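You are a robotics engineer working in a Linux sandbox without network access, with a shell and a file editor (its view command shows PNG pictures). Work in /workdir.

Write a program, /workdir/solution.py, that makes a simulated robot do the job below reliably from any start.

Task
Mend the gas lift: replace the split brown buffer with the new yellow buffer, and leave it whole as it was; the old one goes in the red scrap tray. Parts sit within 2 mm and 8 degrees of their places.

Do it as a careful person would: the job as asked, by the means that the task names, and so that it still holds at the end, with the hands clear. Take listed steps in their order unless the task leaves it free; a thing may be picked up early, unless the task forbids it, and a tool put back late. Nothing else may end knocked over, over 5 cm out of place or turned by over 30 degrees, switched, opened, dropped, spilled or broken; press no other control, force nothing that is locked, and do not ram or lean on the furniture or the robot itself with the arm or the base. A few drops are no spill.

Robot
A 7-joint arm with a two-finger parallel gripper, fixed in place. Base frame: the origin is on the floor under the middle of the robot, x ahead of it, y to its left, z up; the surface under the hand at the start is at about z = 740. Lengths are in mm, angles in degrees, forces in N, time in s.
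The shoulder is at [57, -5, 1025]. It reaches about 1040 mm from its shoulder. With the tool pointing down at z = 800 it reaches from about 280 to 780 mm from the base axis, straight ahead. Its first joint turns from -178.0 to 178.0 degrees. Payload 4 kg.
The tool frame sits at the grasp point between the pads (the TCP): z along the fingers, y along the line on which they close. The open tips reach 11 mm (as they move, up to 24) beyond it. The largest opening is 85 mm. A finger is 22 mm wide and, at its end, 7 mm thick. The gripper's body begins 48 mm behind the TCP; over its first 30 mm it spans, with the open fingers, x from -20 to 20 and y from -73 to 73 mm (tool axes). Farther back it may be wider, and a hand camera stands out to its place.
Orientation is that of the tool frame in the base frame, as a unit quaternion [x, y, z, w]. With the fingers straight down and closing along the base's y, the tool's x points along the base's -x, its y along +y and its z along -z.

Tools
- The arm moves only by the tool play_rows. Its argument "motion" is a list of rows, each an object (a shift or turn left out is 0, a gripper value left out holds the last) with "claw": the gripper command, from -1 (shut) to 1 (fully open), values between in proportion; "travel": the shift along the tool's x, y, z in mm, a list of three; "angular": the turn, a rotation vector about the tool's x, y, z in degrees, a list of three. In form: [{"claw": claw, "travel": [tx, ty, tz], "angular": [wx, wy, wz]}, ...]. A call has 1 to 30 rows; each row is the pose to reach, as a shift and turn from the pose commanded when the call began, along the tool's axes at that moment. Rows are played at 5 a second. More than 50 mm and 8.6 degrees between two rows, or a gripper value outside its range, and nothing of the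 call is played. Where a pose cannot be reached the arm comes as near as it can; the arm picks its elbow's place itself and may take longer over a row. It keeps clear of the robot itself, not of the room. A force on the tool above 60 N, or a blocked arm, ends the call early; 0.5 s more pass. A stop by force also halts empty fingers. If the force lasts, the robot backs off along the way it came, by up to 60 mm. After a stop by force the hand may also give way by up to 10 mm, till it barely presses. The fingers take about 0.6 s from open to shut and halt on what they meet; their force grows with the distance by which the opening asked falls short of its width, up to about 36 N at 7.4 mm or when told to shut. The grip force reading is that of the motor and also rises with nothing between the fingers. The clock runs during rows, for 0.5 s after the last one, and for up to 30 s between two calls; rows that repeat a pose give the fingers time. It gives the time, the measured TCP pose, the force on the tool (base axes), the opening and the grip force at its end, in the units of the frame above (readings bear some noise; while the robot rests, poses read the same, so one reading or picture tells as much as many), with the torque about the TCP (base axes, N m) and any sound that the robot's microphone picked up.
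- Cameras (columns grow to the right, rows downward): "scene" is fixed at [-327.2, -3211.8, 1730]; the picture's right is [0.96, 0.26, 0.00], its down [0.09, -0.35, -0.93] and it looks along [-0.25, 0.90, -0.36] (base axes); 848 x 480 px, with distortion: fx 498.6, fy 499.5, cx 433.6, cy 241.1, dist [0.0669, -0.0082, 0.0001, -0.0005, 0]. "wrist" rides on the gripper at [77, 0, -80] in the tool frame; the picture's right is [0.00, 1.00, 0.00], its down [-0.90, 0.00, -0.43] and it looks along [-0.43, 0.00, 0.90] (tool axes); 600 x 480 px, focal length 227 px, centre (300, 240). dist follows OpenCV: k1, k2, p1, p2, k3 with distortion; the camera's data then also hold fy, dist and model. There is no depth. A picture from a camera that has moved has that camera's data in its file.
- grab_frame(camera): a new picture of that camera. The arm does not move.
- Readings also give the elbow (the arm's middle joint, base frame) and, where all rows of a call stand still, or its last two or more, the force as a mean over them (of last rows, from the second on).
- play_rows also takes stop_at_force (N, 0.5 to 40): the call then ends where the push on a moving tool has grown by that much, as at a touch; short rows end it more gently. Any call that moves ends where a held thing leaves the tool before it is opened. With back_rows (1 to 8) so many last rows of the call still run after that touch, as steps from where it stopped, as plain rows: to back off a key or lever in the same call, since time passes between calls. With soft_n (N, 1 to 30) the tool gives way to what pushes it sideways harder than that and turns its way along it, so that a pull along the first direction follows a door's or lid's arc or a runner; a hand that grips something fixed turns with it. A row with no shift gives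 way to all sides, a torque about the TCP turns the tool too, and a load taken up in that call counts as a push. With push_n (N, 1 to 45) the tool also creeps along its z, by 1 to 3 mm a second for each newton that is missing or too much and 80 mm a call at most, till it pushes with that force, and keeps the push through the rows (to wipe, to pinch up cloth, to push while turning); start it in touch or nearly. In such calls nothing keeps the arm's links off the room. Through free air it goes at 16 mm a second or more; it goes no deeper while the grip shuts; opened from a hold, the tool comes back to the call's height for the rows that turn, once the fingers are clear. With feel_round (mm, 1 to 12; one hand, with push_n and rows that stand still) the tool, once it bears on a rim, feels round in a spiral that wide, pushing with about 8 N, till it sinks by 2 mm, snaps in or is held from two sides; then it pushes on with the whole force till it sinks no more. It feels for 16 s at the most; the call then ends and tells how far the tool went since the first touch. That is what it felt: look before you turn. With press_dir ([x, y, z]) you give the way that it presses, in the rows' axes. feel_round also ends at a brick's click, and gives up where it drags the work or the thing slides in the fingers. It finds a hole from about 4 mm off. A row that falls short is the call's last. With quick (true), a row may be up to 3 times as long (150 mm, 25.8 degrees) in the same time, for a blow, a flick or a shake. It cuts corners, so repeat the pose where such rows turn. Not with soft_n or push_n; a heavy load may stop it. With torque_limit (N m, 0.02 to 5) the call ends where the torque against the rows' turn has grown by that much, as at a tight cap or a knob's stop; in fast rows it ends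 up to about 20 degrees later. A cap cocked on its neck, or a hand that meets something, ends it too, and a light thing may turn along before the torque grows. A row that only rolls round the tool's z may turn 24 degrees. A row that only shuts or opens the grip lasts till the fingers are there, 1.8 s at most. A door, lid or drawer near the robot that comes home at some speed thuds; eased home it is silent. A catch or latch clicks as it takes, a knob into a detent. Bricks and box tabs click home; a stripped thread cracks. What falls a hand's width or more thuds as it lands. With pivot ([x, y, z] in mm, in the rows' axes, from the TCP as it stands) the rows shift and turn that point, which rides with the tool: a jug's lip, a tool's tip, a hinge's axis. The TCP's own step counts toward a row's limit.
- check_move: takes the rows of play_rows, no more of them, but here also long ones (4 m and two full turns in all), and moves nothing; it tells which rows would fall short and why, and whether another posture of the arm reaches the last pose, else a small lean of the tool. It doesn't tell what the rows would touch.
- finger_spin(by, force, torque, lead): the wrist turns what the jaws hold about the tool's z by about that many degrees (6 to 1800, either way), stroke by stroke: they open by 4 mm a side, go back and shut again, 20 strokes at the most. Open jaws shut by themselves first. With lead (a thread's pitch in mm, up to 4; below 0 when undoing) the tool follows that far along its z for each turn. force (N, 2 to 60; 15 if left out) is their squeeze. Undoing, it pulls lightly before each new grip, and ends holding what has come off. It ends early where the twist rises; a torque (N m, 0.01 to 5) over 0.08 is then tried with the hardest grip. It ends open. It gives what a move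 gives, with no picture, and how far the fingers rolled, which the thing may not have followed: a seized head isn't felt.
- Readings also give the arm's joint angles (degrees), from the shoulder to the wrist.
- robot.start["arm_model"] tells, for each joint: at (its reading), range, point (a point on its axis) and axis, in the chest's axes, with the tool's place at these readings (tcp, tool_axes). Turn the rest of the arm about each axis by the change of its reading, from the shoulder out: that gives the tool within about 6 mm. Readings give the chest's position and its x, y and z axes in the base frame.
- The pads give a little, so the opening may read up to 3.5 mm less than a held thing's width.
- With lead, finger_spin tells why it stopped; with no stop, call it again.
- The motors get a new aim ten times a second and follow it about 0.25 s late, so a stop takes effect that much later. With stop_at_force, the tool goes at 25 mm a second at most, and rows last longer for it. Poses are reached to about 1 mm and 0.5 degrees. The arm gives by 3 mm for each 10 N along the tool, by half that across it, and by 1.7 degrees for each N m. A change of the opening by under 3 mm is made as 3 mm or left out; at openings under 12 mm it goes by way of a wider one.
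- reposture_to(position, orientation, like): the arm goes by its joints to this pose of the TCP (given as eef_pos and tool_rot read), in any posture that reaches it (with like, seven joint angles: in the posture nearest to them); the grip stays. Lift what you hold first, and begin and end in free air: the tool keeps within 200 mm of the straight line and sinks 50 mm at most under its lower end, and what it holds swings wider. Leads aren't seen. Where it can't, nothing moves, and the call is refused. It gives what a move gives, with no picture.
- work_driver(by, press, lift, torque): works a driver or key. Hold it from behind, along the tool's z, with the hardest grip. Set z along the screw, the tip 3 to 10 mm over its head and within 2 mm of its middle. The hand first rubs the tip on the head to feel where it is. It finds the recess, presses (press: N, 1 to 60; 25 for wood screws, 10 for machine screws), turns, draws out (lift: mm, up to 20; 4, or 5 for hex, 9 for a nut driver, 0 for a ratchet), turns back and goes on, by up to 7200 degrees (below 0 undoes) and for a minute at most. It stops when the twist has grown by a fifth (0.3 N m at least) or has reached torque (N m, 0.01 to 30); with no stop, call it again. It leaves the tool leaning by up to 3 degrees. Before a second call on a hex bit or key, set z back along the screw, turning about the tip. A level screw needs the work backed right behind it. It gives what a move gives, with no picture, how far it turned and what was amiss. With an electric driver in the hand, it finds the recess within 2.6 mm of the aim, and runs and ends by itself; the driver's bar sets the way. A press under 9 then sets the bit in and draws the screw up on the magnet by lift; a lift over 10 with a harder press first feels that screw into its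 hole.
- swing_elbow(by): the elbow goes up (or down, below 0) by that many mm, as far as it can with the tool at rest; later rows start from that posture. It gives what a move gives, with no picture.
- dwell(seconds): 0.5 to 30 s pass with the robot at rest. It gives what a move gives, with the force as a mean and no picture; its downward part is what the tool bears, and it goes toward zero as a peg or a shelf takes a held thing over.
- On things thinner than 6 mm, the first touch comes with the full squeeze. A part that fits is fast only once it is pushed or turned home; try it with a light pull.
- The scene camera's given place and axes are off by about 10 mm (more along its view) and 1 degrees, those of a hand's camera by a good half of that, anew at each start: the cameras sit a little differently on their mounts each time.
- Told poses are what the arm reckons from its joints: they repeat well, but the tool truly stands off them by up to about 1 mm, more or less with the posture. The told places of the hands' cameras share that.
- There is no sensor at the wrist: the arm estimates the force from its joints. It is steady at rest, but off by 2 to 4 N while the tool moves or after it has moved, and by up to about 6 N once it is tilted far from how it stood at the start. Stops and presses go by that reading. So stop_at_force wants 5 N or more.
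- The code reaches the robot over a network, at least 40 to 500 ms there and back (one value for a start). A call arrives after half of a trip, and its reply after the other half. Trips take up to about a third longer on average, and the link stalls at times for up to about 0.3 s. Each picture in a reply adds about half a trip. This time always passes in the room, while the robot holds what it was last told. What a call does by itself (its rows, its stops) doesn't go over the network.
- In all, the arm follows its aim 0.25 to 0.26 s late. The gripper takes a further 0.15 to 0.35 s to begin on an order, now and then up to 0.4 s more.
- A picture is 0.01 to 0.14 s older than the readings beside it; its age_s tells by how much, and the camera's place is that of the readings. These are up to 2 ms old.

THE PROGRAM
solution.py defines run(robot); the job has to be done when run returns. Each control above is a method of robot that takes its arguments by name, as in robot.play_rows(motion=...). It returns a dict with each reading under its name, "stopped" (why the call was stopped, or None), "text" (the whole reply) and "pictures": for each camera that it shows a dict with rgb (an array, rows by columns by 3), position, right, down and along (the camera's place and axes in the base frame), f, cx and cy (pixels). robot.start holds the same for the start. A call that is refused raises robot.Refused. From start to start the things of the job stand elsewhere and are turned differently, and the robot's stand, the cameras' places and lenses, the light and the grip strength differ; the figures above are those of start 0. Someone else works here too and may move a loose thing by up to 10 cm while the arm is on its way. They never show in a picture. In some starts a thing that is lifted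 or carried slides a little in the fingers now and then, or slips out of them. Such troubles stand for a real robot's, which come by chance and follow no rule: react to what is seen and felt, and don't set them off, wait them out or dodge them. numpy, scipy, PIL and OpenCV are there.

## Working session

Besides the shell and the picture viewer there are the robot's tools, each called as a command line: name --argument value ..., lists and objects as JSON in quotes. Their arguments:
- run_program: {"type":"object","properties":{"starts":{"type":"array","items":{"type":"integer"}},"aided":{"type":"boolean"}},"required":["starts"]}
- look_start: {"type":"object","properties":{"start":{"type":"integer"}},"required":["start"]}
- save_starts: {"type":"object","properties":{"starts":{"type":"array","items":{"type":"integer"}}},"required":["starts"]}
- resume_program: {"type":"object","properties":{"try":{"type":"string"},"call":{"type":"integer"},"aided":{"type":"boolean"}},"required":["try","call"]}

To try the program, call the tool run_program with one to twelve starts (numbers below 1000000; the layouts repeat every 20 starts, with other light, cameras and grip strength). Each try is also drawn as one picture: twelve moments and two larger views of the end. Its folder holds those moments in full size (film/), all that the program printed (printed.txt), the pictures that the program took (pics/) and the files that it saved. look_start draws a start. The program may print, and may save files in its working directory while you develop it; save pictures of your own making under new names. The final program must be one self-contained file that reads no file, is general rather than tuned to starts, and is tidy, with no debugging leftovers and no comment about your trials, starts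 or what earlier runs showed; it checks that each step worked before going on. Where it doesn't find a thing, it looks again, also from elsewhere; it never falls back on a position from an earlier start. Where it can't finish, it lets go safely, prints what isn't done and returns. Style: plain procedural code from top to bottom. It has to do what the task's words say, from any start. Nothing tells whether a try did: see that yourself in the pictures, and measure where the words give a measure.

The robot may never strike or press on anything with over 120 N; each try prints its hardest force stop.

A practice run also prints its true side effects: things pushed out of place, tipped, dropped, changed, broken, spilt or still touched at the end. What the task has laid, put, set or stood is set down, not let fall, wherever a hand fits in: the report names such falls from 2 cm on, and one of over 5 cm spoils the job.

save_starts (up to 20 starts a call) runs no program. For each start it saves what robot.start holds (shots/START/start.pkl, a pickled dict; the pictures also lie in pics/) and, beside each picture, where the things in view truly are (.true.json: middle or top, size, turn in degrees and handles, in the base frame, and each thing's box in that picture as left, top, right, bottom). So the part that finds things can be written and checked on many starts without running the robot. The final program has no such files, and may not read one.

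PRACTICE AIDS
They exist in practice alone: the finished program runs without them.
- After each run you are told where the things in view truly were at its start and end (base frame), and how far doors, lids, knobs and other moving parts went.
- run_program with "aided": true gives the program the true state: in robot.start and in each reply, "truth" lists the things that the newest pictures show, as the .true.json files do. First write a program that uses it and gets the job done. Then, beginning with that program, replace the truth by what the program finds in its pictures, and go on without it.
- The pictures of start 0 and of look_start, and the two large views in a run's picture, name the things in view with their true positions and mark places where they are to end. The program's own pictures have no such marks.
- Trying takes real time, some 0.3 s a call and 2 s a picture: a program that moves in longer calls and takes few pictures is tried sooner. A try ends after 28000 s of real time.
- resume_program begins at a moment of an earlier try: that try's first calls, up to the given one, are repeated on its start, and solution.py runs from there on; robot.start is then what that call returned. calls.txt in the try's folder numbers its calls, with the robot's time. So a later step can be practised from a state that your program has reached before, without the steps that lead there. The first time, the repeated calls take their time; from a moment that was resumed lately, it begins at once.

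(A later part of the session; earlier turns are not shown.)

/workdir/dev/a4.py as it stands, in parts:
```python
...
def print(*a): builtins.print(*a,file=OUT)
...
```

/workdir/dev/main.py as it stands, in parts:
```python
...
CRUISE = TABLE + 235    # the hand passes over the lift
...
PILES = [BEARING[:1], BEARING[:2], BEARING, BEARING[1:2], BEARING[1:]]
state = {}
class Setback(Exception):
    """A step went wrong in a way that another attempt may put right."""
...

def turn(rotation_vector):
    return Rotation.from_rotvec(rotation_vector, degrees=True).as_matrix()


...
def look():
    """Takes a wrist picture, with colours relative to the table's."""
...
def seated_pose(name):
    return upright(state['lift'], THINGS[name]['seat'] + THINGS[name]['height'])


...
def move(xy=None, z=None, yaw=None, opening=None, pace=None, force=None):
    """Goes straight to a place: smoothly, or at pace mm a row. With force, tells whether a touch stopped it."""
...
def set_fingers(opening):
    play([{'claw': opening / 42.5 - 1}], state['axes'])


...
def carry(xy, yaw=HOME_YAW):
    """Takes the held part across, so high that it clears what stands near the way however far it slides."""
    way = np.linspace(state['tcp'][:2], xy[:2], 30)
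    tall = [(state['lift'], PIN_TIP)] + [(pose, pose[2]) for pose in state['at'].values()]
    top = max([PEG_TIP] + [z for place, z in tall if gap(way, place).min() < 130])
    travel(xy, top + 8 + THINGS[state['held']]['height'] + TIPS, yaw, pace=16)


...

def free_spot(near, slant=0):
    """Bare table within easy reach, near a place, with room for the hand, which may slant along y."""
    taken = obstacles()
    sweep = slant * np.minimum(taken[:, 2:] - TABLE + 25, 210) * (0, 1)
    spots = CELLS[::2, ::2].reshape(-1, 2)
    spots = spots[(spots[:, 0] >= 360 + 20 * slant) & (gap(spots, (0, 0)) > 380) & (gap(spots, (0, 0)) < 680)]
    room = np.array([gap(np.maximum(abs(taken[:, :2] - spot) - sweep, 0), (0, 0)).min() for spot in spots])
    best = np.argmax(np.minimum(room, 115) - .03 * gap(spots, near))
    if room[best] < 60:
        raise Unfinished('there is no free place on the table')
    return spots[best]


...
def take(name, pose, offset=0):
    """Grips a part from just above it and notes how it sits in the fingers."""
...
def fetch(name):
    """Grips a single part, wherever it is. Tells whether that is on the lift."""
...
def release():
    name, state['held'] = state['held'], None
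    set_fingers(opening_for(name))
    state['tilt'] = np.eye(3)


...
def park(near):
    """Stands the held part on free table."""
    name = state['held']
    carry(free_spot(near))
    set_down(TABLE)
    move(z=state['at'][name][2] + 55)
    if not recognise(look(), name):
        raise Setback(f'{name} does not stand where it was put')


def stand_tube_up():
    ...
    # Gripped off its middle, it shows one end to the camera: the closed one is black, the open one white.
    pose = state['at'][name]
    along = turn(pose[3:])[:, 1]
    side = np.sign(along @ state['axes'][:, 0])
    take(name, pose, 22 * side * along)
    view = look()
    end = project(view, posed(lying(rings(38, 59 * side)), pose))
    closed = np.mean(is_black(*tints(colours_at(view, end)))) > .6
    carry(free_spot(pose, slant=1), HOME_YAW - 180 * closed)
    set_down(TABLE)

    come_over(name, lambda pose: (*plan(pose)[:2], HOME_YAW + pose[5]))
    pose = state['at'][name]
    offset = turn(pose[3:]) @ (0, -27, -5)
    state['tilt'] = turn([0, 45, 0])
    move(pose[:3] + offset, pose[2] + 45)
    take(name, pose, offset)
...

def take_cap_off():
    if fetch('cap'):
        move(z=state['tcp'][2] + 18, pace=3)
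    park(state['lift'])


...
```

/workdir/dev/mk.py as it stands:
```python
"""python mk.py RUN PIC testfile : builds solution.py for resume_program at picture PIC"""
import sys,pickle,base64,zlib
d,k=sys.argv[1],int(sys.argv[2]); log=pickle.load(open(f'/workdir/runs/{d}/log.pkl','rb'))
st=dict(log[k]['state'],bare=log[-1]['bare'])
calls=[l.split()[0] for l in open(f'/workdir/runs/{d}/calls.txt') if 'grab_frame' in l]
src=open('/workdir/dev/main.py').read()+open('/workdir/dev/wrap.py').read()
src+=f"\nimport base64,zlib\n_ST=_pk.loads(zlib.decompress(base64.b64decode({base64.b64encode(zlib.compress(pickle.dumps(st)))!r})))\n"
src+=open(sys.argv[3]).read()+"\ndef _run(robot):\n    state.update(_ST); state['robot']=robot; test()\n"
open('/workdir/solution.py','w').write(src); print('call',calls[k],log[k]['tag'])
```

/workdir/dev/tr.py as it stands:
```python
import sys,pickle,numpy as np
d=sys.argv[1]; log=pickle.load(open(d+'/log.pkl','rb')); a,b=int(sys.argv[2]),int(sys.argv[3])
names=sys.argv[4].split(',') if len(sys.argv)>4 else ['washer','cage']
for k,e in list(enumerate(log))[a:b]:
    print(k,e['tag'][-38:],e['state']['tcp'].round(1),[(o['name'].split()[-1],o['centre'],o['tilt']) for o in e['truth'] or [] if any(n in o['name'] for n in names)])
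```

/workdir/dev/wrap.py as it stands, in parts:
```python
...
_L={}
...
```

```bash
cd /workdir; python - <<'E'
p='dev/main.py'; s=open(p).read()
s=s.replace('''def take_cap_off():
    if fetch('cap'):
        move(z=state['tcp'][2] + 18, pace=3)
    park(state['lift'])
''','''def pull_cap():
    """Tells whether the gripped cap has come off. If not, it is let go."""
    goal = state['tcp'][2] + 18
    move(z=goal, pace=3, force=40)
    if state['tcp'][2] > goal - 8:
        return True
    release()
    move(z=CRUISE)
    return False


def take_cap_off():
    if fetch('cap') and not pull_cap():
        # A stretched arm has little strength to spare. Gripping aslant brings its weight nearer the shoulder.
        cap = state['at']['cap'] = seated_pose('cap')
        bearing = np.degrees(np.arctan2(cap[1], cap[0]))
        offset = turn([0, 0, bearing]) @ (-9, 0, 0)
        state['tilt'] = turn([0, 45, 0])
        move(cap[:3] + offset, CRUISE, bearing - 180)
        move(cap[:3] + offset, CRUISE - 15)
        take('cap', cap, offset)
        if not pull_cap():
            raise Setback('the cap does not come off')
    park(state['lift'])
''')
s=s.replace('''def pull_cap():
    """Tells whether the gripped cap has come off. If not, it is let go."""
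    goal = state['tcp'][2] + 18
    move(z=goal, pace=3, force=40)
    if state['tcp'][2] > goal - 8:
        return True
    release()
''','''def pull_cap():
    """Tells whether the gripped cap has come off. If not, it is let go."""
    goal = state['tcp'][2] + 18
    move(z=goal, pace=3, force=40)
    if state['tcp'][2] > goal - 8:
        return True
    release()
    state['at']['cap'] = seated_pose('cap')
''').replace("cap = state['at']['cap'] = seated_pose('cap')","cap = seated_pose('cap')")
s=s.replace("    carry(free_spot(near))\n","    carry(free_spot(near, slant=state['tilt'][2, 2] < .9))\n")
s=s.replace("def free_spot(near, slant=0):","def free_spot(near, slant):").replace("free_spot(pose, slant=1)","free_spot(pose, slant=True)")
open(p,'w').write(s)
E
cat dev/main.py dev/wrap.py > solution.py; echo "_LAST='take_tube_off'" >> solution.py; python -c "import solution"
```

```text
(no output)
```

run_program --starts '[2024,4226]' --aided true

```text
start 2024: the program ran to its end; ended at 88 s after 51 calls; force stops 0; side effects: none; picture: runs/034_start2024/film.png
truly, at the start (base frame, mm): yellow buffer middle [683.0, -45.0, 751.0], turned -165.0 degrees; outer tube middle [706.0, 50.0, 852.0], turned -90.0 degrees; retaining cap middle [706.0, 50.0, 920.0], turned -90.0 degrees; scrap top [917.0, -81.0, 744.0], turned -75.0 degrees
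truly, at the end (base frame, mm): yellow buffer middle [683.0, -45.0, 751.0], turned -165.0 degrees; outer tube middle [706.0, 50.0, 852.0], turned -90.0 degrees; retaining cap middle [540.0, 69.0, 747.0], turned -8.0 degrees; parking board middle [676.0, 270.0, 759.0], turned -90.0 degrees
!! Unfinished test ends
Stopped because test ends. Not done:  stop, park tube, take bearing off, scrap old buffer, fit new buffer, put bearing back, put tube back, put cap back, press cap home.

start 4226: the program ran to its end; ended at 100 s after 51 calls; force stops 0; side effects: none; picture: runs/034_start4226/film.png
truly, at the start (base frame, mm): yellow buffer middle [664.0, 7.0, 751.0], turned 73.0 degrees; outer tube middle [656.0, 150.0, 852.0], turned -90.0 degrees; retaining cap middle [656.0, 150.0, 920.0], turned -90.0 degrees; scrap top [611.0, -151.0, 744.0], turned 15.0 degrees; red scrap tray middle [611.0, -151.0, 757.0], turned 15.0 degrees
truly, at the end (base frame, mm): yellow buffer middle [664.0, 7.0, 751.0], turned 73.0 degrees; outer tube middle [656.0, 150.0, 852.0], turned -90.0 degrees; retaining cap middle [480.0, 148.0, 747.0], turned -13.0 degrees; parking board middle [626.0, 370.0, 759.0], turned -90.0 degrees; red scrap tray middle [611.0, -151.0, 757.0], turned 15.0 degrees
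!! Unfinished test ends
Stopped because test ends. Not done:  stop, park tube, take bearing off, scrap old buffer, fit new buffer, put bearing back, put tube back, put cap back, press cap home.
```

```bash
cd /workdir/runs; for d in 034_start2024 034_start4226; do echo $d; grep -A26 "^PIC 11 " $d/log.txt | cut -c1-190; done
```

```text
034_start2024
PIC 11 take_cap_off/fetch/take
   > take ('cap', 'grasp', [-0.18, -0.62, -12.43], 'vs', [-0.16, -0.73, -12.43], [0.67])
  take_cap_off/pull_cap/move 49.1 [706.3, 50.3, 939.7] F [3.9, 0.0, -15.6] w 18.8 g 33.0  
  take_cap_off/pull_cap/release/set_fingers 50.7 [705.8, 50.5, 939.9] F [-1.3, -1.3, -0.5] w 36.8 g 0.1  
  take_cap_off/pull_cap/move 51.9 [705.3, 50.3, 992.8] F [-1.0, -1.2, -2.2] w 36.8 g 0.2  
  take_cap_off/move 56.8 [696.7, 50.1, 974.8] F [-1.8, -0.1, 0.2] w 36.8 g 0.0  
  take_cap_off/move 57.8 [696.4, 49.0, 959.8] F [-1.6, -0.4, 1.4] w 36.8 g 0.0  
  take_cap_off/take/move 59.4 [696.4, 49.1, 939.5] F [-1.7, -1.2, 1.4] w 36.8 g 0.0  
  take_cap_off/take/set_fingers 60.8 [696.4, 48.3, 939.6] F [-1.6, -2.8, 0.7] w 18.8 g 32.8  
PIC 12 take_cap_off/take
   > take ('cap', 'grasp', [8.57, 0.57, -12.41], 'vs', [9.3, 1.65, -12.41], [0.6])
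  take_cap_off/pull_cap/move 62.9 [695.7, 49.8, 957.3] F [-2.8, 0.9, -0.2] w 18.8 g 32.7  {'heard': 'pop'}
   > free_spot [540.0, 60.0]
  take_cap_off/park/carry/travel/move 63.8 [696.4, 49.2, 970.4] F [-2.2, -1.1, 0.3] w 18.8 g 32.8  
  take_cap_off/park/carry/travel/move 68.4 [539.6, 60.2, 970.4] F [-1.5, -0.1, -0.9] w 18.8 g 33.0  
  take_cap_off/park/set_down/move 73.8 [540.1, 60.2, 851.7] F [-0.2, -0.2, -0.2] w 18.8 g 32.6  
  take_cap_off/park/set_down/move 77.3 [539.7, 60.3, 777.7] F [-2.2, 0.5, 0.7] w 18.8 g 32.6  
  take_cap_off/park/set_down/move 79.7 [539.8, 60.0, 767.1] F [-0.8, -0.7, 1.2] w 18.8 g 33.1 stopped in row 9: the force on the tool changed by as much a 
  take_cap_off/park/set_down/release/set_fingers 81.0 [539.8, 60.0, 767.1] F [-0.8, -0.5, 0.5] w 36.8 g 0.1  
  take_cap_off/park/move 83.8 [539.7, 60.1, 809.3] F [-0.8, -0.4, 0.4] w 36.8 g 0.1  
PIC 13 take_cap_off/park
   > recognise ('cap', True, [539.13, 69.13, 754.0, 0.0, 0.0, 0.0], [0.99])
!! Unfinished test ends
  let_go_safely/back_off/set_fingers 85.1 [539.6, 60.2, 809.1] F [-0.8, -0.5, 0.3] w 51.9 g 0.1  
  let_go_safely/back_off/move 87.7 [539.5, 60.0, 973.9] F [-1.4, -0.8, 0.7] w 51.9 g 0.1  
cpu 1.18405247
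034_start4226
PIC 11 take_cap_off/fetch/take
   > take ('cap', 'grasp', [-0.3, -0.08, -12.21], 'vs', [-0.09, -0.39, -12.21], [0.72])
  take_cap_off/pull_cap/move 57.1 [656.0, 150.0, 939.4] F [6.7, 1.8, -22.7] w 18.9 g 37.0  
  take_cap_off/pull_cap/release/set_fingers 59.5 [656.1, 150.0, 939.7] F [-0.3, 0.7, -2.6] w 36.8 g 0.1  
  take_cap_off/pull_cap/move 60.8 [656.1, 150.5, 992.6] F [0.2, -0.2, -2.9] w 36.8 g 0.1  
  take_cap_off/move 65.7 [647.8, 147.0, 975.0] F [-0.7, -1.8, -0.8] w 36.8 g 0.1  
  take_cap_off/move 66.8 [647.9, 147.5, 960.0] F [-1.3, -2.0, -1.7] w 36.8 g 0.0  
  take_cap_off/take/move 68.7 [648.2, 148.1, 938.5] F [-0.6, -1.1, -2.9] w 36.8 g 0.0  
  take_cap_off/take/set_fingers 70.2 [648.1, 148.4, 938.4] F [-0.6, 0.0, -2.5] w 18.9 g 38.0  
PIC 12 take_cap_off/take
   > take ('cap', 'grasp', [6.51, 1.52, -11.69], 'vs', [7.61, 1.47, -11.69], [0.75])
  take_cap_off/pull_cap/move 73.1 [648.1, 148.2, 956.5] F [-1.8, -2.4, -3.3] w 18.9 g 38.2  {'heard': 'pop'}
   > free_spot [480.0, 140.0]
  take_cap_off/park/carry/travel/move 74.3 [648.5, 147.4, 970.2] F [0.0, -2.6, -2.9] w 18.9 g 37.3  
  take_cap_off/park/carry/travel/move 78.7 [479.4, 140.0, 969.8] F [-1.1, -2.1, -4.2] w 18.9 g 37.7  
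  take_cap_off/park/set_down/move 84.4 [479.5, 140.5, 851.6] F [-0.3, -2.7, -2.3] w 18.9 g 37.8  
  take_cap_off/park/set_down/move 88.3 [479.6, 140.6, 778.6] F [1.0, -1.9, -3.6] w 18.9 g 38.0  
  take_cap_off/park/set_down/move 91.0 [479.9, 140.3, 766.8] F [-0.3, -2.6, -3.3] w 18.9 g 37.7 stopped in row 9: the force on the tool changed by as much a 
  take_cap_off/park/set_down/release/set_fingers 92.4 [479.8, 140.4, 766.8] F [-0.5, -2.5, -3.7] w 36.8 g 0.0  
  take_cap_off/park/move 95.5 [480.2, 140.0, 809.1] F [1.6, 0.7, -2.2] w 36.8 g 0.0  
PIC 13 take_cap_off/park
   > recognise ('cap', True, [480.52, 147.42, 754.0, 0.0, 0.0, 0.0], [0.98])
!! Unfinished test ends
  let_go_safely/back_off/set_fingers 97.5 [479.9, 139.9, 808.8] F [1.6, 0.7, -2.2] w 51.5 g 0.1  
  let_go_safely/back_off/move 99.8 [479.7, 140.5, 975.2] F [-1.0, -1.5, -3.4] w 51.5 g 0.1  
cpu 1.313291236
```

```bash
cd /workdir/dev; cat > x2.py <<'E'
def test():
    R=state['robot']; look()
    cap=seated_pose('cap'); b=np.degrees(np.arctan2(cap[1],cap[0]))
    for ang in (45,55):
        off=turn([0,0,b])@(-9 if ang==45 else -13,0,0)
        move(z=CRUISE); state['tilt']=turn([0,ang,0]); move(cap[:3]+off,CRUISE,b-180,opening=36); move(cap[:3]+off,955); move(cap[:3]+off,939-(ang-45)*.2,pace=3,force=10)
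        set_fingers(0); f0=R.dwell(seconds=.5)['wrist_force']; print(ang,state['width'],f0)
        for k in range(5):
            r=R.play_rows(motion=[{'travel':(state['axes'].T@[0,0,1.8*i]).tolist()} for i in (1,2)]); print(r['eef_pos'],np.round(np.subtract(r['wrist_force'],f0),1),r['stopped'])
        set_fingers(36)
E
python mk.py 034_start2024 13 x2.py
```

```text
call 49 take_cap_off/park
```

resume_program --try "034_start2024" --call 49 --aided true

```text
start 2024: the program ran to its end; ended at 117 s after 25 calls; force stops 0; side effects: none; picture: runs/035_start2024/film.png
truly, at the start (base frame, mm): yellow buffer middle [683.0, -45.0, 751.0], turned -165.0 degrees; outer tube middle [706.0, 50.0, 852.0], turned -90.0 degrees; retaining cap middle [706.0, 50.0, 920.0], turned -90.0 degrees; scrap top [917.0, -81.0, 744.0], turned -75.0 degrees
truly, at the end (base frame, mm): outer tube middle [706.0, 50.0, 852.0], turned -90.0 degrees; scrap top [917.0, -81.0, 744.0], turned -75.0 degrees; parking board middle [676.0, 270.0, 759.0], turned -90.0 degrees; red scrap tray middle [917.0, -81.0, 757.0], turned -75.0 degrees; leaflet middle [954.0, 358.0, 873.0], turned -86.0 degrees
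45 8.1 [-1.6, -1.1, 0.7]
[696.7, 48.6, 938.4] [ 1.7 -0.6 -5. ] None
[696.8, 48.6, 938.5] [ 3.5 -0.5 -8.5] None
[696.8, 48.6, 938.5] [  5.8  -0.4 -13.1] None
[696.9, 48.7, 938.6] [  7.1  -0.7 -16.7] None
[697.0, 48.7, 938.6] [  9.   -0.2 -21.6] None
55 8.1 [-2.3, -1.5, 1.0]
[692.3, 48.1, 936.6] [ 1.9 -0.5 -5.3] None
[692.3, 48.1, 936.7] [ 3.7 -0.5 -8.6] None
[692.4, 48.2, 936.8] [  5.9  -0.1 -13.4] None
[692.5, 48.2, 936.8] [  7.5  -0.2 -16.8] None
[692.6, 48.2, 936.9] [ 11.8   0.  -22. ] None
```

```bash
cd /workdir/dev; sed -i 's/for ang in (45,55)/for ang in (45,)/; s/for k in range(5)/for k in range(10)/' x2.py; python mk.py 034_start2024 13 x2.py
```

```text
call 49 take_cap_off/park
```

resume_program --try "034_start2024" --call 49 --aided true

```text
start 2024: the program ran to its end; ended at 108 s after 18 calls; force stops 0; side effects: none; picture: runs/036_start2024/film.png
truly, at the start (base frame, mm): yellow buffer middle [683.0, -45.0, 751.0], turned -165.0 degrees; outer tube middle [706.0, 50.0, 852.0], turned -90.0 degrees; retaining cap middle [706.0, 50.0, 920.0], turned -90.0 degrees; scrap top [917.0, -81.0, 744.0], turned -75.0 degrees
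truly, at the end (base frame, mm): yellow buffer middle [683.0, -45.0, 751.0], turned -165.0 degrees; outer tube middle [706.0, 50.0, 852.0], turned -90.0 degrees; retaining cap middle [540.0, 69.0, 747.0], turned -8.0 degrees; scrap top [917.0, -81.0, 744.0], turned -75.0 degrees; parking board middle [676.0, 270.0, 759.0], turned -90.0 degrees; red scrap tray middle [917.0, -81.0, 757.0], turned -75.0 degrees; leaflet middle [954.0, 358.0, 873.0], turned -86.0 degrees
45 8.1 [-1.7, -2.4, 0.3]
[696.4, 48.6, 939.0] [ 2.7 -0.4 -3.8] None
[696.4, 48.6, 939.0] [ 5.1 -0.5 -8.7] None
[696.5, 48.6, 939.1] [  7.1  -0.1 -12.2] None
[696.6, 48.6, 939.1] [  9.4  -0.2 -16.8] None
[696.7, 48.6, 939.2] [ 10.5  -0.1 -20.5] None
[696.8, 48.6, 939.2] [ 12.3   0.  -25.4] None
[696.9, 48.7, 939.2] [ 13.9   0.1 -28.5] None
[697.0, 48.7, 939.2] [ 14.6  -0.1 -28.5] None
[697.1, 48.7, 939.3] [ 15.2   0.  -28.6] None
[697.2, 48.7, 939.3] [ 16.4   0.2 -28.8] None
```

```bash
cd /workdir; python - <<'E'
p='dev/main.py'; s=open(p).read()
s=s.replace("""    goal = state['tcp'][2] + 18
    move(z=goal, pace=3, force=40)
    if state['tcp'][2] > goal - 8:""","""    goal = state['tcp'][2] + 26
    move(z=goal, pace=3, force=40)
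    if state['tcp'][2] > goal - 10:""")
# readable names in messages
s=s.replace('''def turn(rotation_vector):''','''def called(name):
    return 'the ' + (' and '.join(name) if name in PILES else name)


def turn(rotation_vector):''',1)
s=s.replace("{name}","{called(name)}")
open(p,'w').write(s)
E
cat dev/main.py dev/wrap.py > solution.py; cat >> solution.py <<'E'
_pc=pull_cap
def pull_cap():
    if not _L.get('forced'):
        _L['forced']=1; release(); state['at']['cap']=seated_pose('cap'); move(z=CRUISE); return False
    return _pc()
E
python -c "import solution"; awk 'length>120' dev/main.py
```

```text
(no output)
```

run_program --starts '[304,305,306,315,318,324,326,344,346,364,303,309]' --aided true

```text
start 304: the program ran to its end; ended at 381 s after 277 calls; force stops 0; side effects: none; picture: runs/037_start304/film.png
truly, at the start (base frame, mm): yellow buffer middle [683.0, -45.0, 751.0], turned -165.0 degrees; outer tube middle [706.0, 50.0, 852.0], turned -90.0 degrees; retaining cap middle [706.0, 50.0, 920.0], turned -90.0 degrees
truly, at the end (base frame, mm): outer tube middle [706.0, 50.0, 852.0], turned -90.0 degrees; retaining cap middle [706.0, 50.0, 920.0], turned -5.0 degrees; split brown buffer middle [918.0, -81.0, 755.0], turned 170.0 degrees; scrap top [918.0, -82.0, 744.0], turned -75.0 degrees; parking board middle [676.0, 270.0, 759.0], turned -90.0 degrees; red scrap tray middle [918.0, -82.0, 757.0], turned -75.0 degrees
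The gas lift has its new buffer and is whole again; the old buffer is in the scrap tray.

start 305: the program ran to its end; ended at 399 s after 307 calls; force stops 0; side effects: none; picture: runs/037_start305/film.png
truly, at the start (base frame, mm): yellow buffer middle [546.0, 140.0, 751.0], turned -22.0 degrees; outer tube middle [656.0, 100.0, 852.0], turned -90.0 degrees; scrap top [707.0, -37.0, 744.0], turned 10.0 degrees
truly, at the end (base frame, mm): outer tube middle [656.0, 101.0, 852.0], turned -120.0 degrees; retaining cap middle [656.0, 100.0, 920.0], turned -11.0 degrees; split brown buffer middle [708.0, -38.0, 755.0], turned -90.0 degrees; scrap top [707.0, -37.0, 744.0], turned 10.0 degrees; red scrap tray middle [707.0, -37.0, 757.0], turned 10.0 degrees; parking board middle [626.0, 320.0, 759.0], turned -90.0 degrees; leaflet middle [831.0, 369.0, 873.0], turned -106.0 degrees
!! Setback the new buffer slipped out of the fingers
The gas lift has its new buffer and is whole again; the old buffer is in the scrap tray.

start 306: the program ran to its end; ended at 483 s after 276 calls; force stops 0; side effects: none; picture: runs/037_start306/film.png
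truly, at the start (base frame, mm): yellow buffer middle [664.0, 7.0, 751.0], turned 73.0 degrees; outer tube middle [656.0, 150.0, 852.0], turned -90.0 degrees; retaining cap middle [656.0, 150.0, 920.0], turned -90.0 degrees; scrap top [611.0, -151.0, 744.0], turned 15.0 degrees
truly, at the end (base frame, mm): outer tube middle [656.0, 150.0, 852.0], turned -90.0 degrees; retaining cap middle [656.0, 150.0, 920.0], turned 20.0 degrees; split brown buffer middle [611.0, -151.0, 755.0], turned -75.0 degrees; scrap top [611.0, -151.0, 744.0], turned 15.0 degrees; parking board middle [626.0, 370.0, 759.0], turned -90.0 degrees; leaflet middle [933.0, 398.0, 873.0], turned -83.0 degrees; red scrap tray middle [611.0, -151.0, 757.0], turned 15.0 degrees
!! Setback the cap slipped out of the fingers
The gas lift has its new buffer and is whole again; the old buffer is in the scrap tray.

start 315: the program ran to its end; ended at 391 s after 270 calls; force stops 0; side effects: none; picture: runs/037_start315/film.png
truly, at the start (base frame, mm): yellow buffer middle [738.0, 163.0, 751.0], turned 34.0 degrees; outer tube middle [656.0, 100.0, 852.0], turned -90.0 degrees; scrap top [789.0, -37.0, 744.0], turned 141.0 degrees
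truly, at the end (base frame, mm): outer tube middle [657.0, 100.0, 852.0], turned -90.0 degrees; retaining cap middle [656.0, 100.0, 920.0], turned -10.0 degrees; split brown buffer middle [789.0, -36.0, 755.0], turned -75.0 degrees; scrap top [789.0, -37.0, 744.0], turned 141.0 degrees; red scrap tray middle [789.0, -37.0, 757.0], turned 141.0 degrees; parking board middle [626.0, 320.0, 759.0], turned -90.0 degrees
The gas lift has its new buffer and is whole again; the old buffer is in the scrap tray.

start 318: the program ran to its end; ended at 362 s after 262 calls; force stops 0; side effects: none; picture: runs/037_start318/film.png
truly, at the start (base frame, mm): yellow buffer middle [560.0, -109.0, 751.0], turned 54.0 degrees; outer tube middle [656.0, 100.0, 852.0], turned -90.0 degrees; retaining cap middle [656.0, 100.0, 920.0], turned -90.0 degrees
truly, at the end (base frame, mm): outer tube middle [656.0, 100.0, 852.0], turned -88.0 degrees; retaining cap middle [656.0, 100.0, 920.0], turned -13.0 degrees; split brown buffer middle [701.0, -93.0, 755.0], turned -165.0 degrees; scrap top [701.0, -93.0, 744.0], turned 59.0 degrees; red scrap tray middle [701.0, -93.0, 757.0], turned 59.0 degrees; parking board middle [626.0, 320.0, 759.0], turned -90.0 degrees; leaflet middle [873.0, 380.0, 873.0], turned -70.0 degrees
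The gas lift has its new buffer and is whole again; the old buffer is in the scrap tray.

start 324: the program ran to its end; ended at 523 s after 278 calls; force stops 0; side effects: none; picture: runs/037_start324/film.png
truly, at the start (base frame, mm): yellow buffer middle [683.0, -45.0, 751.0], turned -165.0 degrees; outer tube middle [706.0, 50.0, 852.0], turned -90.0 degrees; retaining cap middle [706.0, 50.0, 920.0], turned -90.0 degrees
truly, at the end (base frame, mm): outer tube middle [706.0, 50.0, 852.0], turned -90.0 degrees; retaining cap middle [706.0, 50.0, 920.0], turned -5.0 degrees; split brown buffer middle [921.0, -78.0, 755.0], turned 178.0 degrees; scrap top [918.0, -82.0, 744.0], turned -75.0 degrees; parking board middle [676.0, 270.0, 759.0], turned -90.0 degrees; red scrap tray middle [918.0, -82.0, 757.0], turned -75.0 degrees
The gas lift has its new buffer and is whole again; the old buffer is in the scrap tray.

start 326: the program ran to its end; ended at 419 s after 274 calls; force stops 0; side effects: none; picture: runs/037_start326/film.png
truly, at the start (base frame, mm): yellow buffer middle [664.0, 7.0, 751.0], turned 73.0 degrees; outer tube middle [656.0, 150.0, 852.0], turned -90.0 degrees; retaining cap middle [656.0, 150.0, 920.0], turned -90.0 degrees; scrap top [611.0, -151.0, 744.0], turned 15.0 degrees
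truly, at the end (base frame, mm): outer tube middle [656.0, 150.0, 852.0], turned -90.0 degrees; retaining cap middle [656.0, 150.0, 920.0], turned -13.0 degrees; split brown buffer middle [613.0, -150.0, 755.0], turned -165.0 degrees; scrap top [611.0, -151.0, 744.0], turned 15.0 degrees; parking board middle [626.0, 370.0, 759.0], turned -90.0 degrees; red scrap tray middle [611.0, -151.0, 757.0], turned 15.0 degrees; leaflet middle [933.0, 398.0, 873.0], turned -83.0 degrees
The gas lift has its new buffer and is whole again; the old buffer is in the scrap tray.

start 344: the program ran to its end; ended at 471 s after 262 calls; force stops 0; side effects: none; picture: runs/037_start344/film.png
truly, at the start (base frame, mm): yellow buffer middle [683.0, -45.0, 751.0], turned -165.0 degrees; outer tube middle [706.0, 50.0, 852.0], turned -90.0 degrees; retaining cap middle [706.0, 50.0, 920.0], turned -90.0 degrees; scrap top [917.0, -81.0, 744.0], turned -75.0 degrees
truly, at the end (base frame, mm): outer tube middle [707.0, 50.0, 852.0], turned -90.0 degrees; retaining cap middle [706.0, 50.0, 920.0], turned -5.0 degrees; split brown buffer middle [914.0, -81.0, 755.0], turned 175.0 degrees; scrap top [918.0, -82.0, 744.0], turned -75.0 degrees; parking board middle [676.0, 270.0, 759.0], turned -90.0 degrees; red scrap tray middle [918.0, -82.0, 757.0], turned -75.0 degrees
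The gas lift has its new buffer and is whole again; the old buffer is in the scrap tray.

start 346: the program ran to its end; ended at 440 s after 272 calls; force stops 0; side effects: none; picture: runs/037_start346/film.png
truly, at the start (base frame, mm): yellow buffer middle [664.0, 7.0, 751.0], turned 73.0 degrees; outer tube middle [656.0, 150.0, 852.0], turned -90.0 degrees; retaining cap middle [656.0, 150.0, 920.0], turned -90.0 degrees; scrap top [611.0, -151.0, 744.0], turned 15.0 degrees
truly, at the end (base frame, mm): outer tube middle [656.0, 150.0, 852.0], turned -94.0 degrees; retaining cap middle [656.0, 150.0, 920.0], turned -12.0 degrees; split brown buffer middle [604.0, -149.0, 755.0], turned -118.0 degrees; scrap top [611.0, -151.0, 744.0], turned 15.0 degrees; parking board middle [626.0, 370.0, 759.0], turned -90.0 degrees; leaflet middle [933.0, 398.0, 873.0], turned -83.0 degrees; red scrap tray middle [611.0, -151.0, 757.0], turned 15.0 degrees
!! Setback the old buffer slipped out of the fingers
The gas lift has its new buffer and is whole again; the old buffer is in the scrap tray.

start 364: the program ran to its end; ended at 480 s after 324 calls; force stops 0; side effects: none; picture: runs/037_start364/film.png
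truly, at the start (base frame, mm): yellow buffer middle [683.0, -45.0, 751.0], turned -165.0 degrees; outer tube middle [706.0, 50.0, 852.0], turned -90.0 degrees
truly, at the end (base frame, mm): outer tube middle [706.0, 50.0, 852.0], turned -15.0 degrees; retaining cap middle [706.0, 50.0, 920.0], turned -6.0 degrees; split brown buffer middle [920.0, -85.0, 755.0], turned 172.0 degrees; scrap top [918.0, -82.0, 744.0], turned -75.0 degrees; parking board middle [676.0, 270.0, 759.0], turned -90.0 degrees; red scrap tray middle [918.0, -82.0, 757.0], turned -75.0 degrees
!! Setback the tube slipped out of the fingers
The gas lift has its new buffer and is whole again; the old buffer is in the scrap tray.

start 303: the program ran to its end; ended at 433 s after 255 calls; force stops 0; side effects: none; picture: runs/037_start303/film.png
truly, at the start (base frame, mm): outer tube middle [606.0, 150.0, 852.0], turned -90.0 degrees; retaining cap middle [606.0, 150.0, 920.0], turned -90.0 degrees; scrap top [726.0, 6.0, 744.0], turned -80.0 degrees
truly, at the end (base frame, mm): outer tube middle [606.0, 151.0, 852.0], turned -90.0 degrees; retaining cap middle [606.0, 150.0, 920.0], turned -14.0 degrees; split brown buffer middle [727.0, 6.0, 755.0], turned -90.0 degrees; scrap top [726.0, 6.0, 744.0], turned -80.0 degrees; red scrap tray middle [726.0, 6.0, 757.0], turned -80.0 degrees; parking board middle [576.0, 370.0, 759.0], turned -90.0 degrees
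The gas lift has its new buffer and is whole again; the old buffer is in the scrap tray.

start 309: the program ran to its end; ended at 387 s after 270 calls; force stops 0; side effects: none; picture: runs/037_start309/film.png
truly, at the start (base frame, mm): yellow buffer middle [700.0, 29.0, 751.0], turned -25.0 degrees; outer tube middle [606.0, 150.0, 852.0], turned -90.0 degrees; retaining cap middle [606.0, 150.0, 920.0], turned -90.0 degrees; scrap top [454.0, 41.0, 744.0], turned -33.0 degrees
truly, at the end (base frame, mm): outer tube middle [606.0, 151.0, 852.0], turned -90.0 degrees; retaining cap middle [606.0, 150.0, 920.0], turned -14.0 degrees; split brown buffer middle [456.0, 43.0, 755.0], turned -105.0 degrees; scrap top [454.0, 41.0, 744.0], turned -33.0 degrees; red scrap tray middle [454.0, 41.0, 757.0], turned -33.0 degrees; parking board middle [576.0, 370.0, 759.0], turned -90.0 degrees
The gas lift has its new buffer and is whole again; the old buffer is in the scrap tray.
```

```bash
cd /workdir/dev; python summ.py ../runs/037* | cut -c1-200 | grep -v "slide tube"
```

```text
037_start303 grip 34.4 wc wc - - wc wc - w wcw ['pop', 'thud', 'snap'] [[604.81, 151.1]] | L tub:0.54 R boa:0.42 T old :0.47 T tube:0.34
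037_start304 grip 26.5 wc wc - - wc wc - w wcw ['pop', 'thud', 'snap'] [[706.19, 49.13]] | H cap:0.58 H tube:0.58 L tub:0.46 R boa:0.5 R tra:0.56 T cap:0.58 T old :0.38 T tube:0.4
037_start305 grip 22.5 wc wc - - wc wc - w wcw ['pop', 'thud', 'snap'] [[654.82, 99.61]] | L tub:0.54 R boa:0.48 T old :0.54 T tube:0.47
      44 fit_new_buffer/put_on_lift/thread_on_lift/carry/travel/move 221.9 [569.4, 131.1, 977.9] F [-0.8, -1.3, -0.4] w 0.0 g 18.0 stopped in row 4: the held t
      PIC 44 fit_new_buffer/put_on_lift/fetch/take !! Setback the new buffer slipped out of the fingers
037_start306 grip 39.6 wc wc - - wc wc - w wcw ['pop', 'thud', 'snap'] [[656.84, 149.84]] | H new :0.56 L tub:0.49 R boa:0.44 R tra:0.56 T ('wa:0.58 T cap:0.43 T old :0.42 T tube:0.41
      PIC 12 take_cap_off/take !! Setback the cap slipped out of the fingers
037_start309 grip 33.6 wc wc - - wc wc - w wcw ['pop', 'thud', 'snap'] [[605.56, 150.92]] | H cap:0.5 H tube:0.58 L tub:0.51 R boa:0.53 T cap:0.55 T old :0.46 T tube:0.43
037_start315 grip 27.6 wc wc - - wc wc - w wcw ['pop', 'thud', 'snap'] [[655.45, 98.44]] | L tub:0.49 R boa:0.45 T cap:0.51 T old :0.47 T tube:0.36
037_start318 grip 29.4 wc wc - - wc wc - w wcw ['pop', 'thud', 'snap'] [[654.92, 100.84]] | H new :0.59 L tub:0.49 R boa:0.53 T old :0.53 T tube:0.39
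      33 take_bearing_off/park_pile/thread_on_peg/thread/move 166.4 [625.7, 375.4, 781.7] F [-1.0, 0.2, 0.7] w 23.7 g 29.1 stopped in row 9: the force on the t
037_start324 grip 29.7 wc wc - - wc wc - w wcw ['pop', 'thud', 'snap'] [[704.56, 49.03]] | H cap:0.52 H tube:0.55 L tub:0.47 R boa:0.51 R tra:0.57 T cap:0.53 T old :0.48 T tube:0.39
037_start326 grip 45.5 wc wc - - wc wc - w wcw ['pop', 'thud', 'snap'] [[655.97, 149.02]] | L tub:0.49 R boa:0.51 T cap:0.48 T old :0.49 T tube:0.43
      80 put_cap_back/put_on_lift/thread_on_lift/thread/move 398.8 [656.0, 149.6, 939.3] F [-0.8, -0.2, 1.2] w 18.7 g 44.3 stopped in row 9: the force on the t
037_start344 grip 25.4 wc wc - - wc wc - w wcw ['pop', 'snap'] [[707.71, 51.56]] | H cap:0.57 H tube:0.56 L tub:0.47 R boa:0.43 T cap:0.45 T old :0.47 T tube:0.42
037_start346 grip 37.5 wc wc - - wc wc - w wcw ['pop', 'thud', 'thud', 'snap'] [[655.66, 151.24]] | L tub:0.46 R boa:0.5 T cap:0.54 T old :0.42 T tube:0.36
      35 scrap_old_buffer/come_over/carry/travel/move 212.3 [621.4, -74.6, 977.7] F [0.1, 1.3, 0.0] w 0.0 g 29.5 stopped in row 16: the held thing left the too
      PIC 35 scrap_old_buffer/fetch/take !! Setback the old buffer slipped out of the fingers
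037_start364 grip 39.4 wc wc - - wc wc - w wcw ['pop', 'thud', 'thud', 'snap'] [[707.24, 49.61]] | H cap:0.56 H tube:0.57 L tub:0.48 R boa:0.42 R fal:0.56 R tra:0.56 T cap:0.48 T fall:0.32 T old :0.36
      68 put_tube_back/put_on_lift/thread_on_lift/carry/travel/move 333.3 [520.0, 260.8, 1005.5] F [-0.2, 1.0, 2.0] w 38.4 g 1.2 stopped in row 12: the held th
      PIC 68 put_tube_back/put_on_lift/fetch/take !! Setback the tube slipped out of the fingers
      PIC 69 put_tube_back/put_on_lift/fetch/come_over not recognised ('tube', False, [520.0, 260.8, 860.0, 0.0, 0.0, 0.0], [0.02, 0.0, 0.15, 0.01, 0.07])
      PIC 70 put_tube_back/put_on_lift/fetch/come_over/search_for not recognised ('tube', False, None, [0.33, 0.29, 0.34, 0.29])
      PIC 70 put_tube_back/put_on_lift/fetch/come_over/search_for not recognised ('fallen tube', False, None, [0.0, 0.15, 0.15, 0.24, 0.0, 0.14])
      PIC 71 put_tube_back/put_on_lift/fetch/come_over/search_for not recognised ('tube', False, None, [0.25, 0.28])
      PIC 71 put_tube_back/put_on_lift/fetch/come_over/search_for not recognised ('fallen tube', False, None, [])
      PIC 72 put_tube_back/put_on_lift/fetch/come_over/search_for not recognised ('tube', False, None, [])
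      PIC 72 put_tube_back/put_on_lift/fetch/come_over/search_for not recognised ('fallen tube', False, None, [])
      PIC 73 put_tube_back/put_on_lift/fetch/come_over/search_for not recognised ('tube', False, None, [0.21, 0.17, 0.3, 0.17])
```

```bash
cd /workdir/dev; python tr.py ../runs/037_start305 43 49 yellow | cut -c1-200; python tr.py ../runs/037_start306 11 17 cap | cut -c1-200; grep -A12 "^PIC 12 " ../runs/037_start306/log.txt | cut -c1-200; python tr.py ../runs/037_start346 35 42 brown | cut -c1-200; python tr.py ../runs/037_start364 68 80 tube | cut -c1-200
```

```text
43 new_buffer/put_on_lift/fetch/come_over [546.3 140.2 806.8] [('buffer', [546.0, 140.0, 751.0], 0)]
44 fit_new_buffer/put_on_lift/fetch/take [545.7 139.7 769.3] [('buffer', [546.0, 139.0, 751.0], 0)]
45 new_buffer/put_on_lift/fetch/come_over [569.2 130.6 977.6] [('buffer', [571.0, 120.0, 751.0], 0)]
46 new_buffer/put_on_lift/fetch/come_over [571.2 119.5 978. ] [('buffer', [571.0, 120.0, 751.0], 0)]
47 new_buffer/put_on_lift/fetch/come_over [570.5 119.5 806.4] [('buffer', [571.0, 120.0, 751.0], 0)]
48 fit_new_buffer/put_on_lift/fetch/take [570.7 120.2 769.3] [('buffer', [571.0, 120.0, 751.0], 0)]
11 take_cap_off/fetch/take [656.  150.3 939.2] [('cap', [656.0, 150.0, 920.0], 0)]
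12 take_cap_off/take [648.1 147.9 939.2] [('cap', [656.0, 150.0, 920.0], 0)]
13 take_cap_off/fetch/come_over [479.9 139.9 975.4] [('cap', [472.0, 50.0, 747.0], 0)]
14 take_cap_off/fetch/come_over [471.2  51.  975.1] [('cap', [472.0, 50.0, 747.0], 0)]
15 take_cap_off/fetch/come_over [470.7  50.8 798.8] [('cap', [472.0, 50.0, 747.0], 0)]
16 take_cap_off/fetch/take [471.3  49.7 765.9] [('cap', [471.0, 50.0, 747.0], 0)]
PIC 12 take_cap_off/take
   > take ('cap', 'grasp', [7.95, 1.93, -12.22], 'vs', [7.92, 2.25, -12.22], [0.43])
  take_cap_off/pull_cap/pull_cap/move 80.6 [648.1, 147.7, 964.9] F [-0.7, 1.0, -0.6] w 18.7 g 38.8  {'heard': 'pop'}
   > free_spot [480.0, 140.0]
  take_cap_off/park/carry/travel/move 81.8 [648.0, 147.9, 970.7] F [0.1, 2.5, 0.1] w 18.7 g 38.5  
  take_cap_off/park/carry/travel/move 86.2 [479.7, 139.7, 970.1] F [-1.3, 0.4, -0.8] w 18.7 g 38.7  
  take_cap_off/park/set_down/move 92.0 [479.6, 139.9, 851.8] F [-2.9, 0.7, -0.9] w 18.7 g 39.0  
  take_cap_off/park/set_down/move 94.7 [480.1, 140.2, 804.1] F [-3.2, -0.9, -1.7] w 0.0 g 31.1 stopped in row 10: the held thing left the tool; the command 
!! Setback the cap slipped out of the fingers
  back_off/set_fingers 96.3 [480.0, 140.2, 804.2] F [-3.1, -0.8, -1.6] w 45.6 g 0.0  
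  back_off/move 99.4 [479.6, 139.8, 975.6] F [-0.4, -1.0, -1.6] w 45.6 g 0.0  
  take_cap_off/fetch/set_fingers 100.9 [479.9, 139.9, 975.3] F [-0.2, -0.9, -1.2] w 37.4 g 0.1  
   > clear_yaw ([480.1, 140.2, 766.0], -90)
35 scrap_old_buffer/fetch/take [656.5 150.3 879.7] [('buffer', [656.0, 150.0, 861.0], 0)]
36 scrap_old_buffer/fetch/come_over [621.2 -74.9 977.3] [('buffer', [834.0, -187.0, 751.0], 0)]
37 scrap_old_buffer/fetch/come_over [ 834.3 -186.4  977.2] [('buffer', [834.0, -187.0, 751.0], 0)]
38 scrap_old_buffer/fetch/come_over [ 834.  -186.   806.9] [('buffer', [834.0, -187.0, 751.0], 0)]
39 scrap_old_buffer/fetch/take [ 834.1 -185.9  769. ] [('buffer', [834.0, -186.0, 751.0], 0)]
40 scrap_old_buffer/come_over [ 605.3 -148.5  833.3] [('buffer', [605.0, -148.0, 815.0], 0)]
41 scrap_old_buffer/come_over [ 606.  -149.4  854.4] [('buffer', [606.0, -150.0, 836.0], 0)]
68 put_tube_back/put_on_lift/fetch/take [520.7 260.4 836. ] [('tube', [521.0, 261.0, 800.0], 0)]
69 _tube_back/put_on_lift/fetch/come_over [520.1 260.4 974.5] [('tube', [383.0, 204.0, 765.0], 90)]
70 put_on_lift/fetch/come_over/search_for [ 519.4  170.3 1070.2] [('tube', [383.0, 204.0, 765.0], 90)]
71 put_on_lift/fetch/come_over/search_for [ 518.9   70.9 1070.8] [('tube', [383.0, 204.0, 765.0], 90)]
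72 put_on_lift/fetch/come_over/search_for [ 559.   -60.1 1070.3] [('tube', [383.0, 204.0, 765.0], 90)]
73 put_on_lift/fetch/come_over/search_for [ 558.7   60.9 1070.3] [('tube', [383.0, 204.0, 765.0], 90)]
74 ver/search_for/stand_tube_up/come_over [384.2 202.3 974.6] [('tube', [383.0, 204.0, 765.0], 90)]
75 ver/search_for/stand_tube_up/come_over [379.3 202.9 903.5] [('tube', [383.0, 204.0, 765.0], 90)]
76 ome_over/search_for/stand_tube_up/take [400.4 210.  776.2] [('tube', [384.0, 203.0, 764.0], 90)]
77 tch/come_over/search_for/stand_tube_up [401.5 209.7 776. ] [('tube', [384.0, 203.0, 764.0], 90)]
78 ver/search_for/stand_tube_up/come_over [459.8 177.7 975.6] [('tube', [459.0, 183.0, 765.0], 90)]
79 ver/search_for/stand_tube_up/come_over [458.9 179.6 898.6] [('tube', [459.0, 183.0, 765.0], 90)]
```

```bash
cd /workdir; cp dev/main.py solution.py; cp dev/main.py dev/main_v1.py; python -c "import solution"
```

```text
(no output)
```

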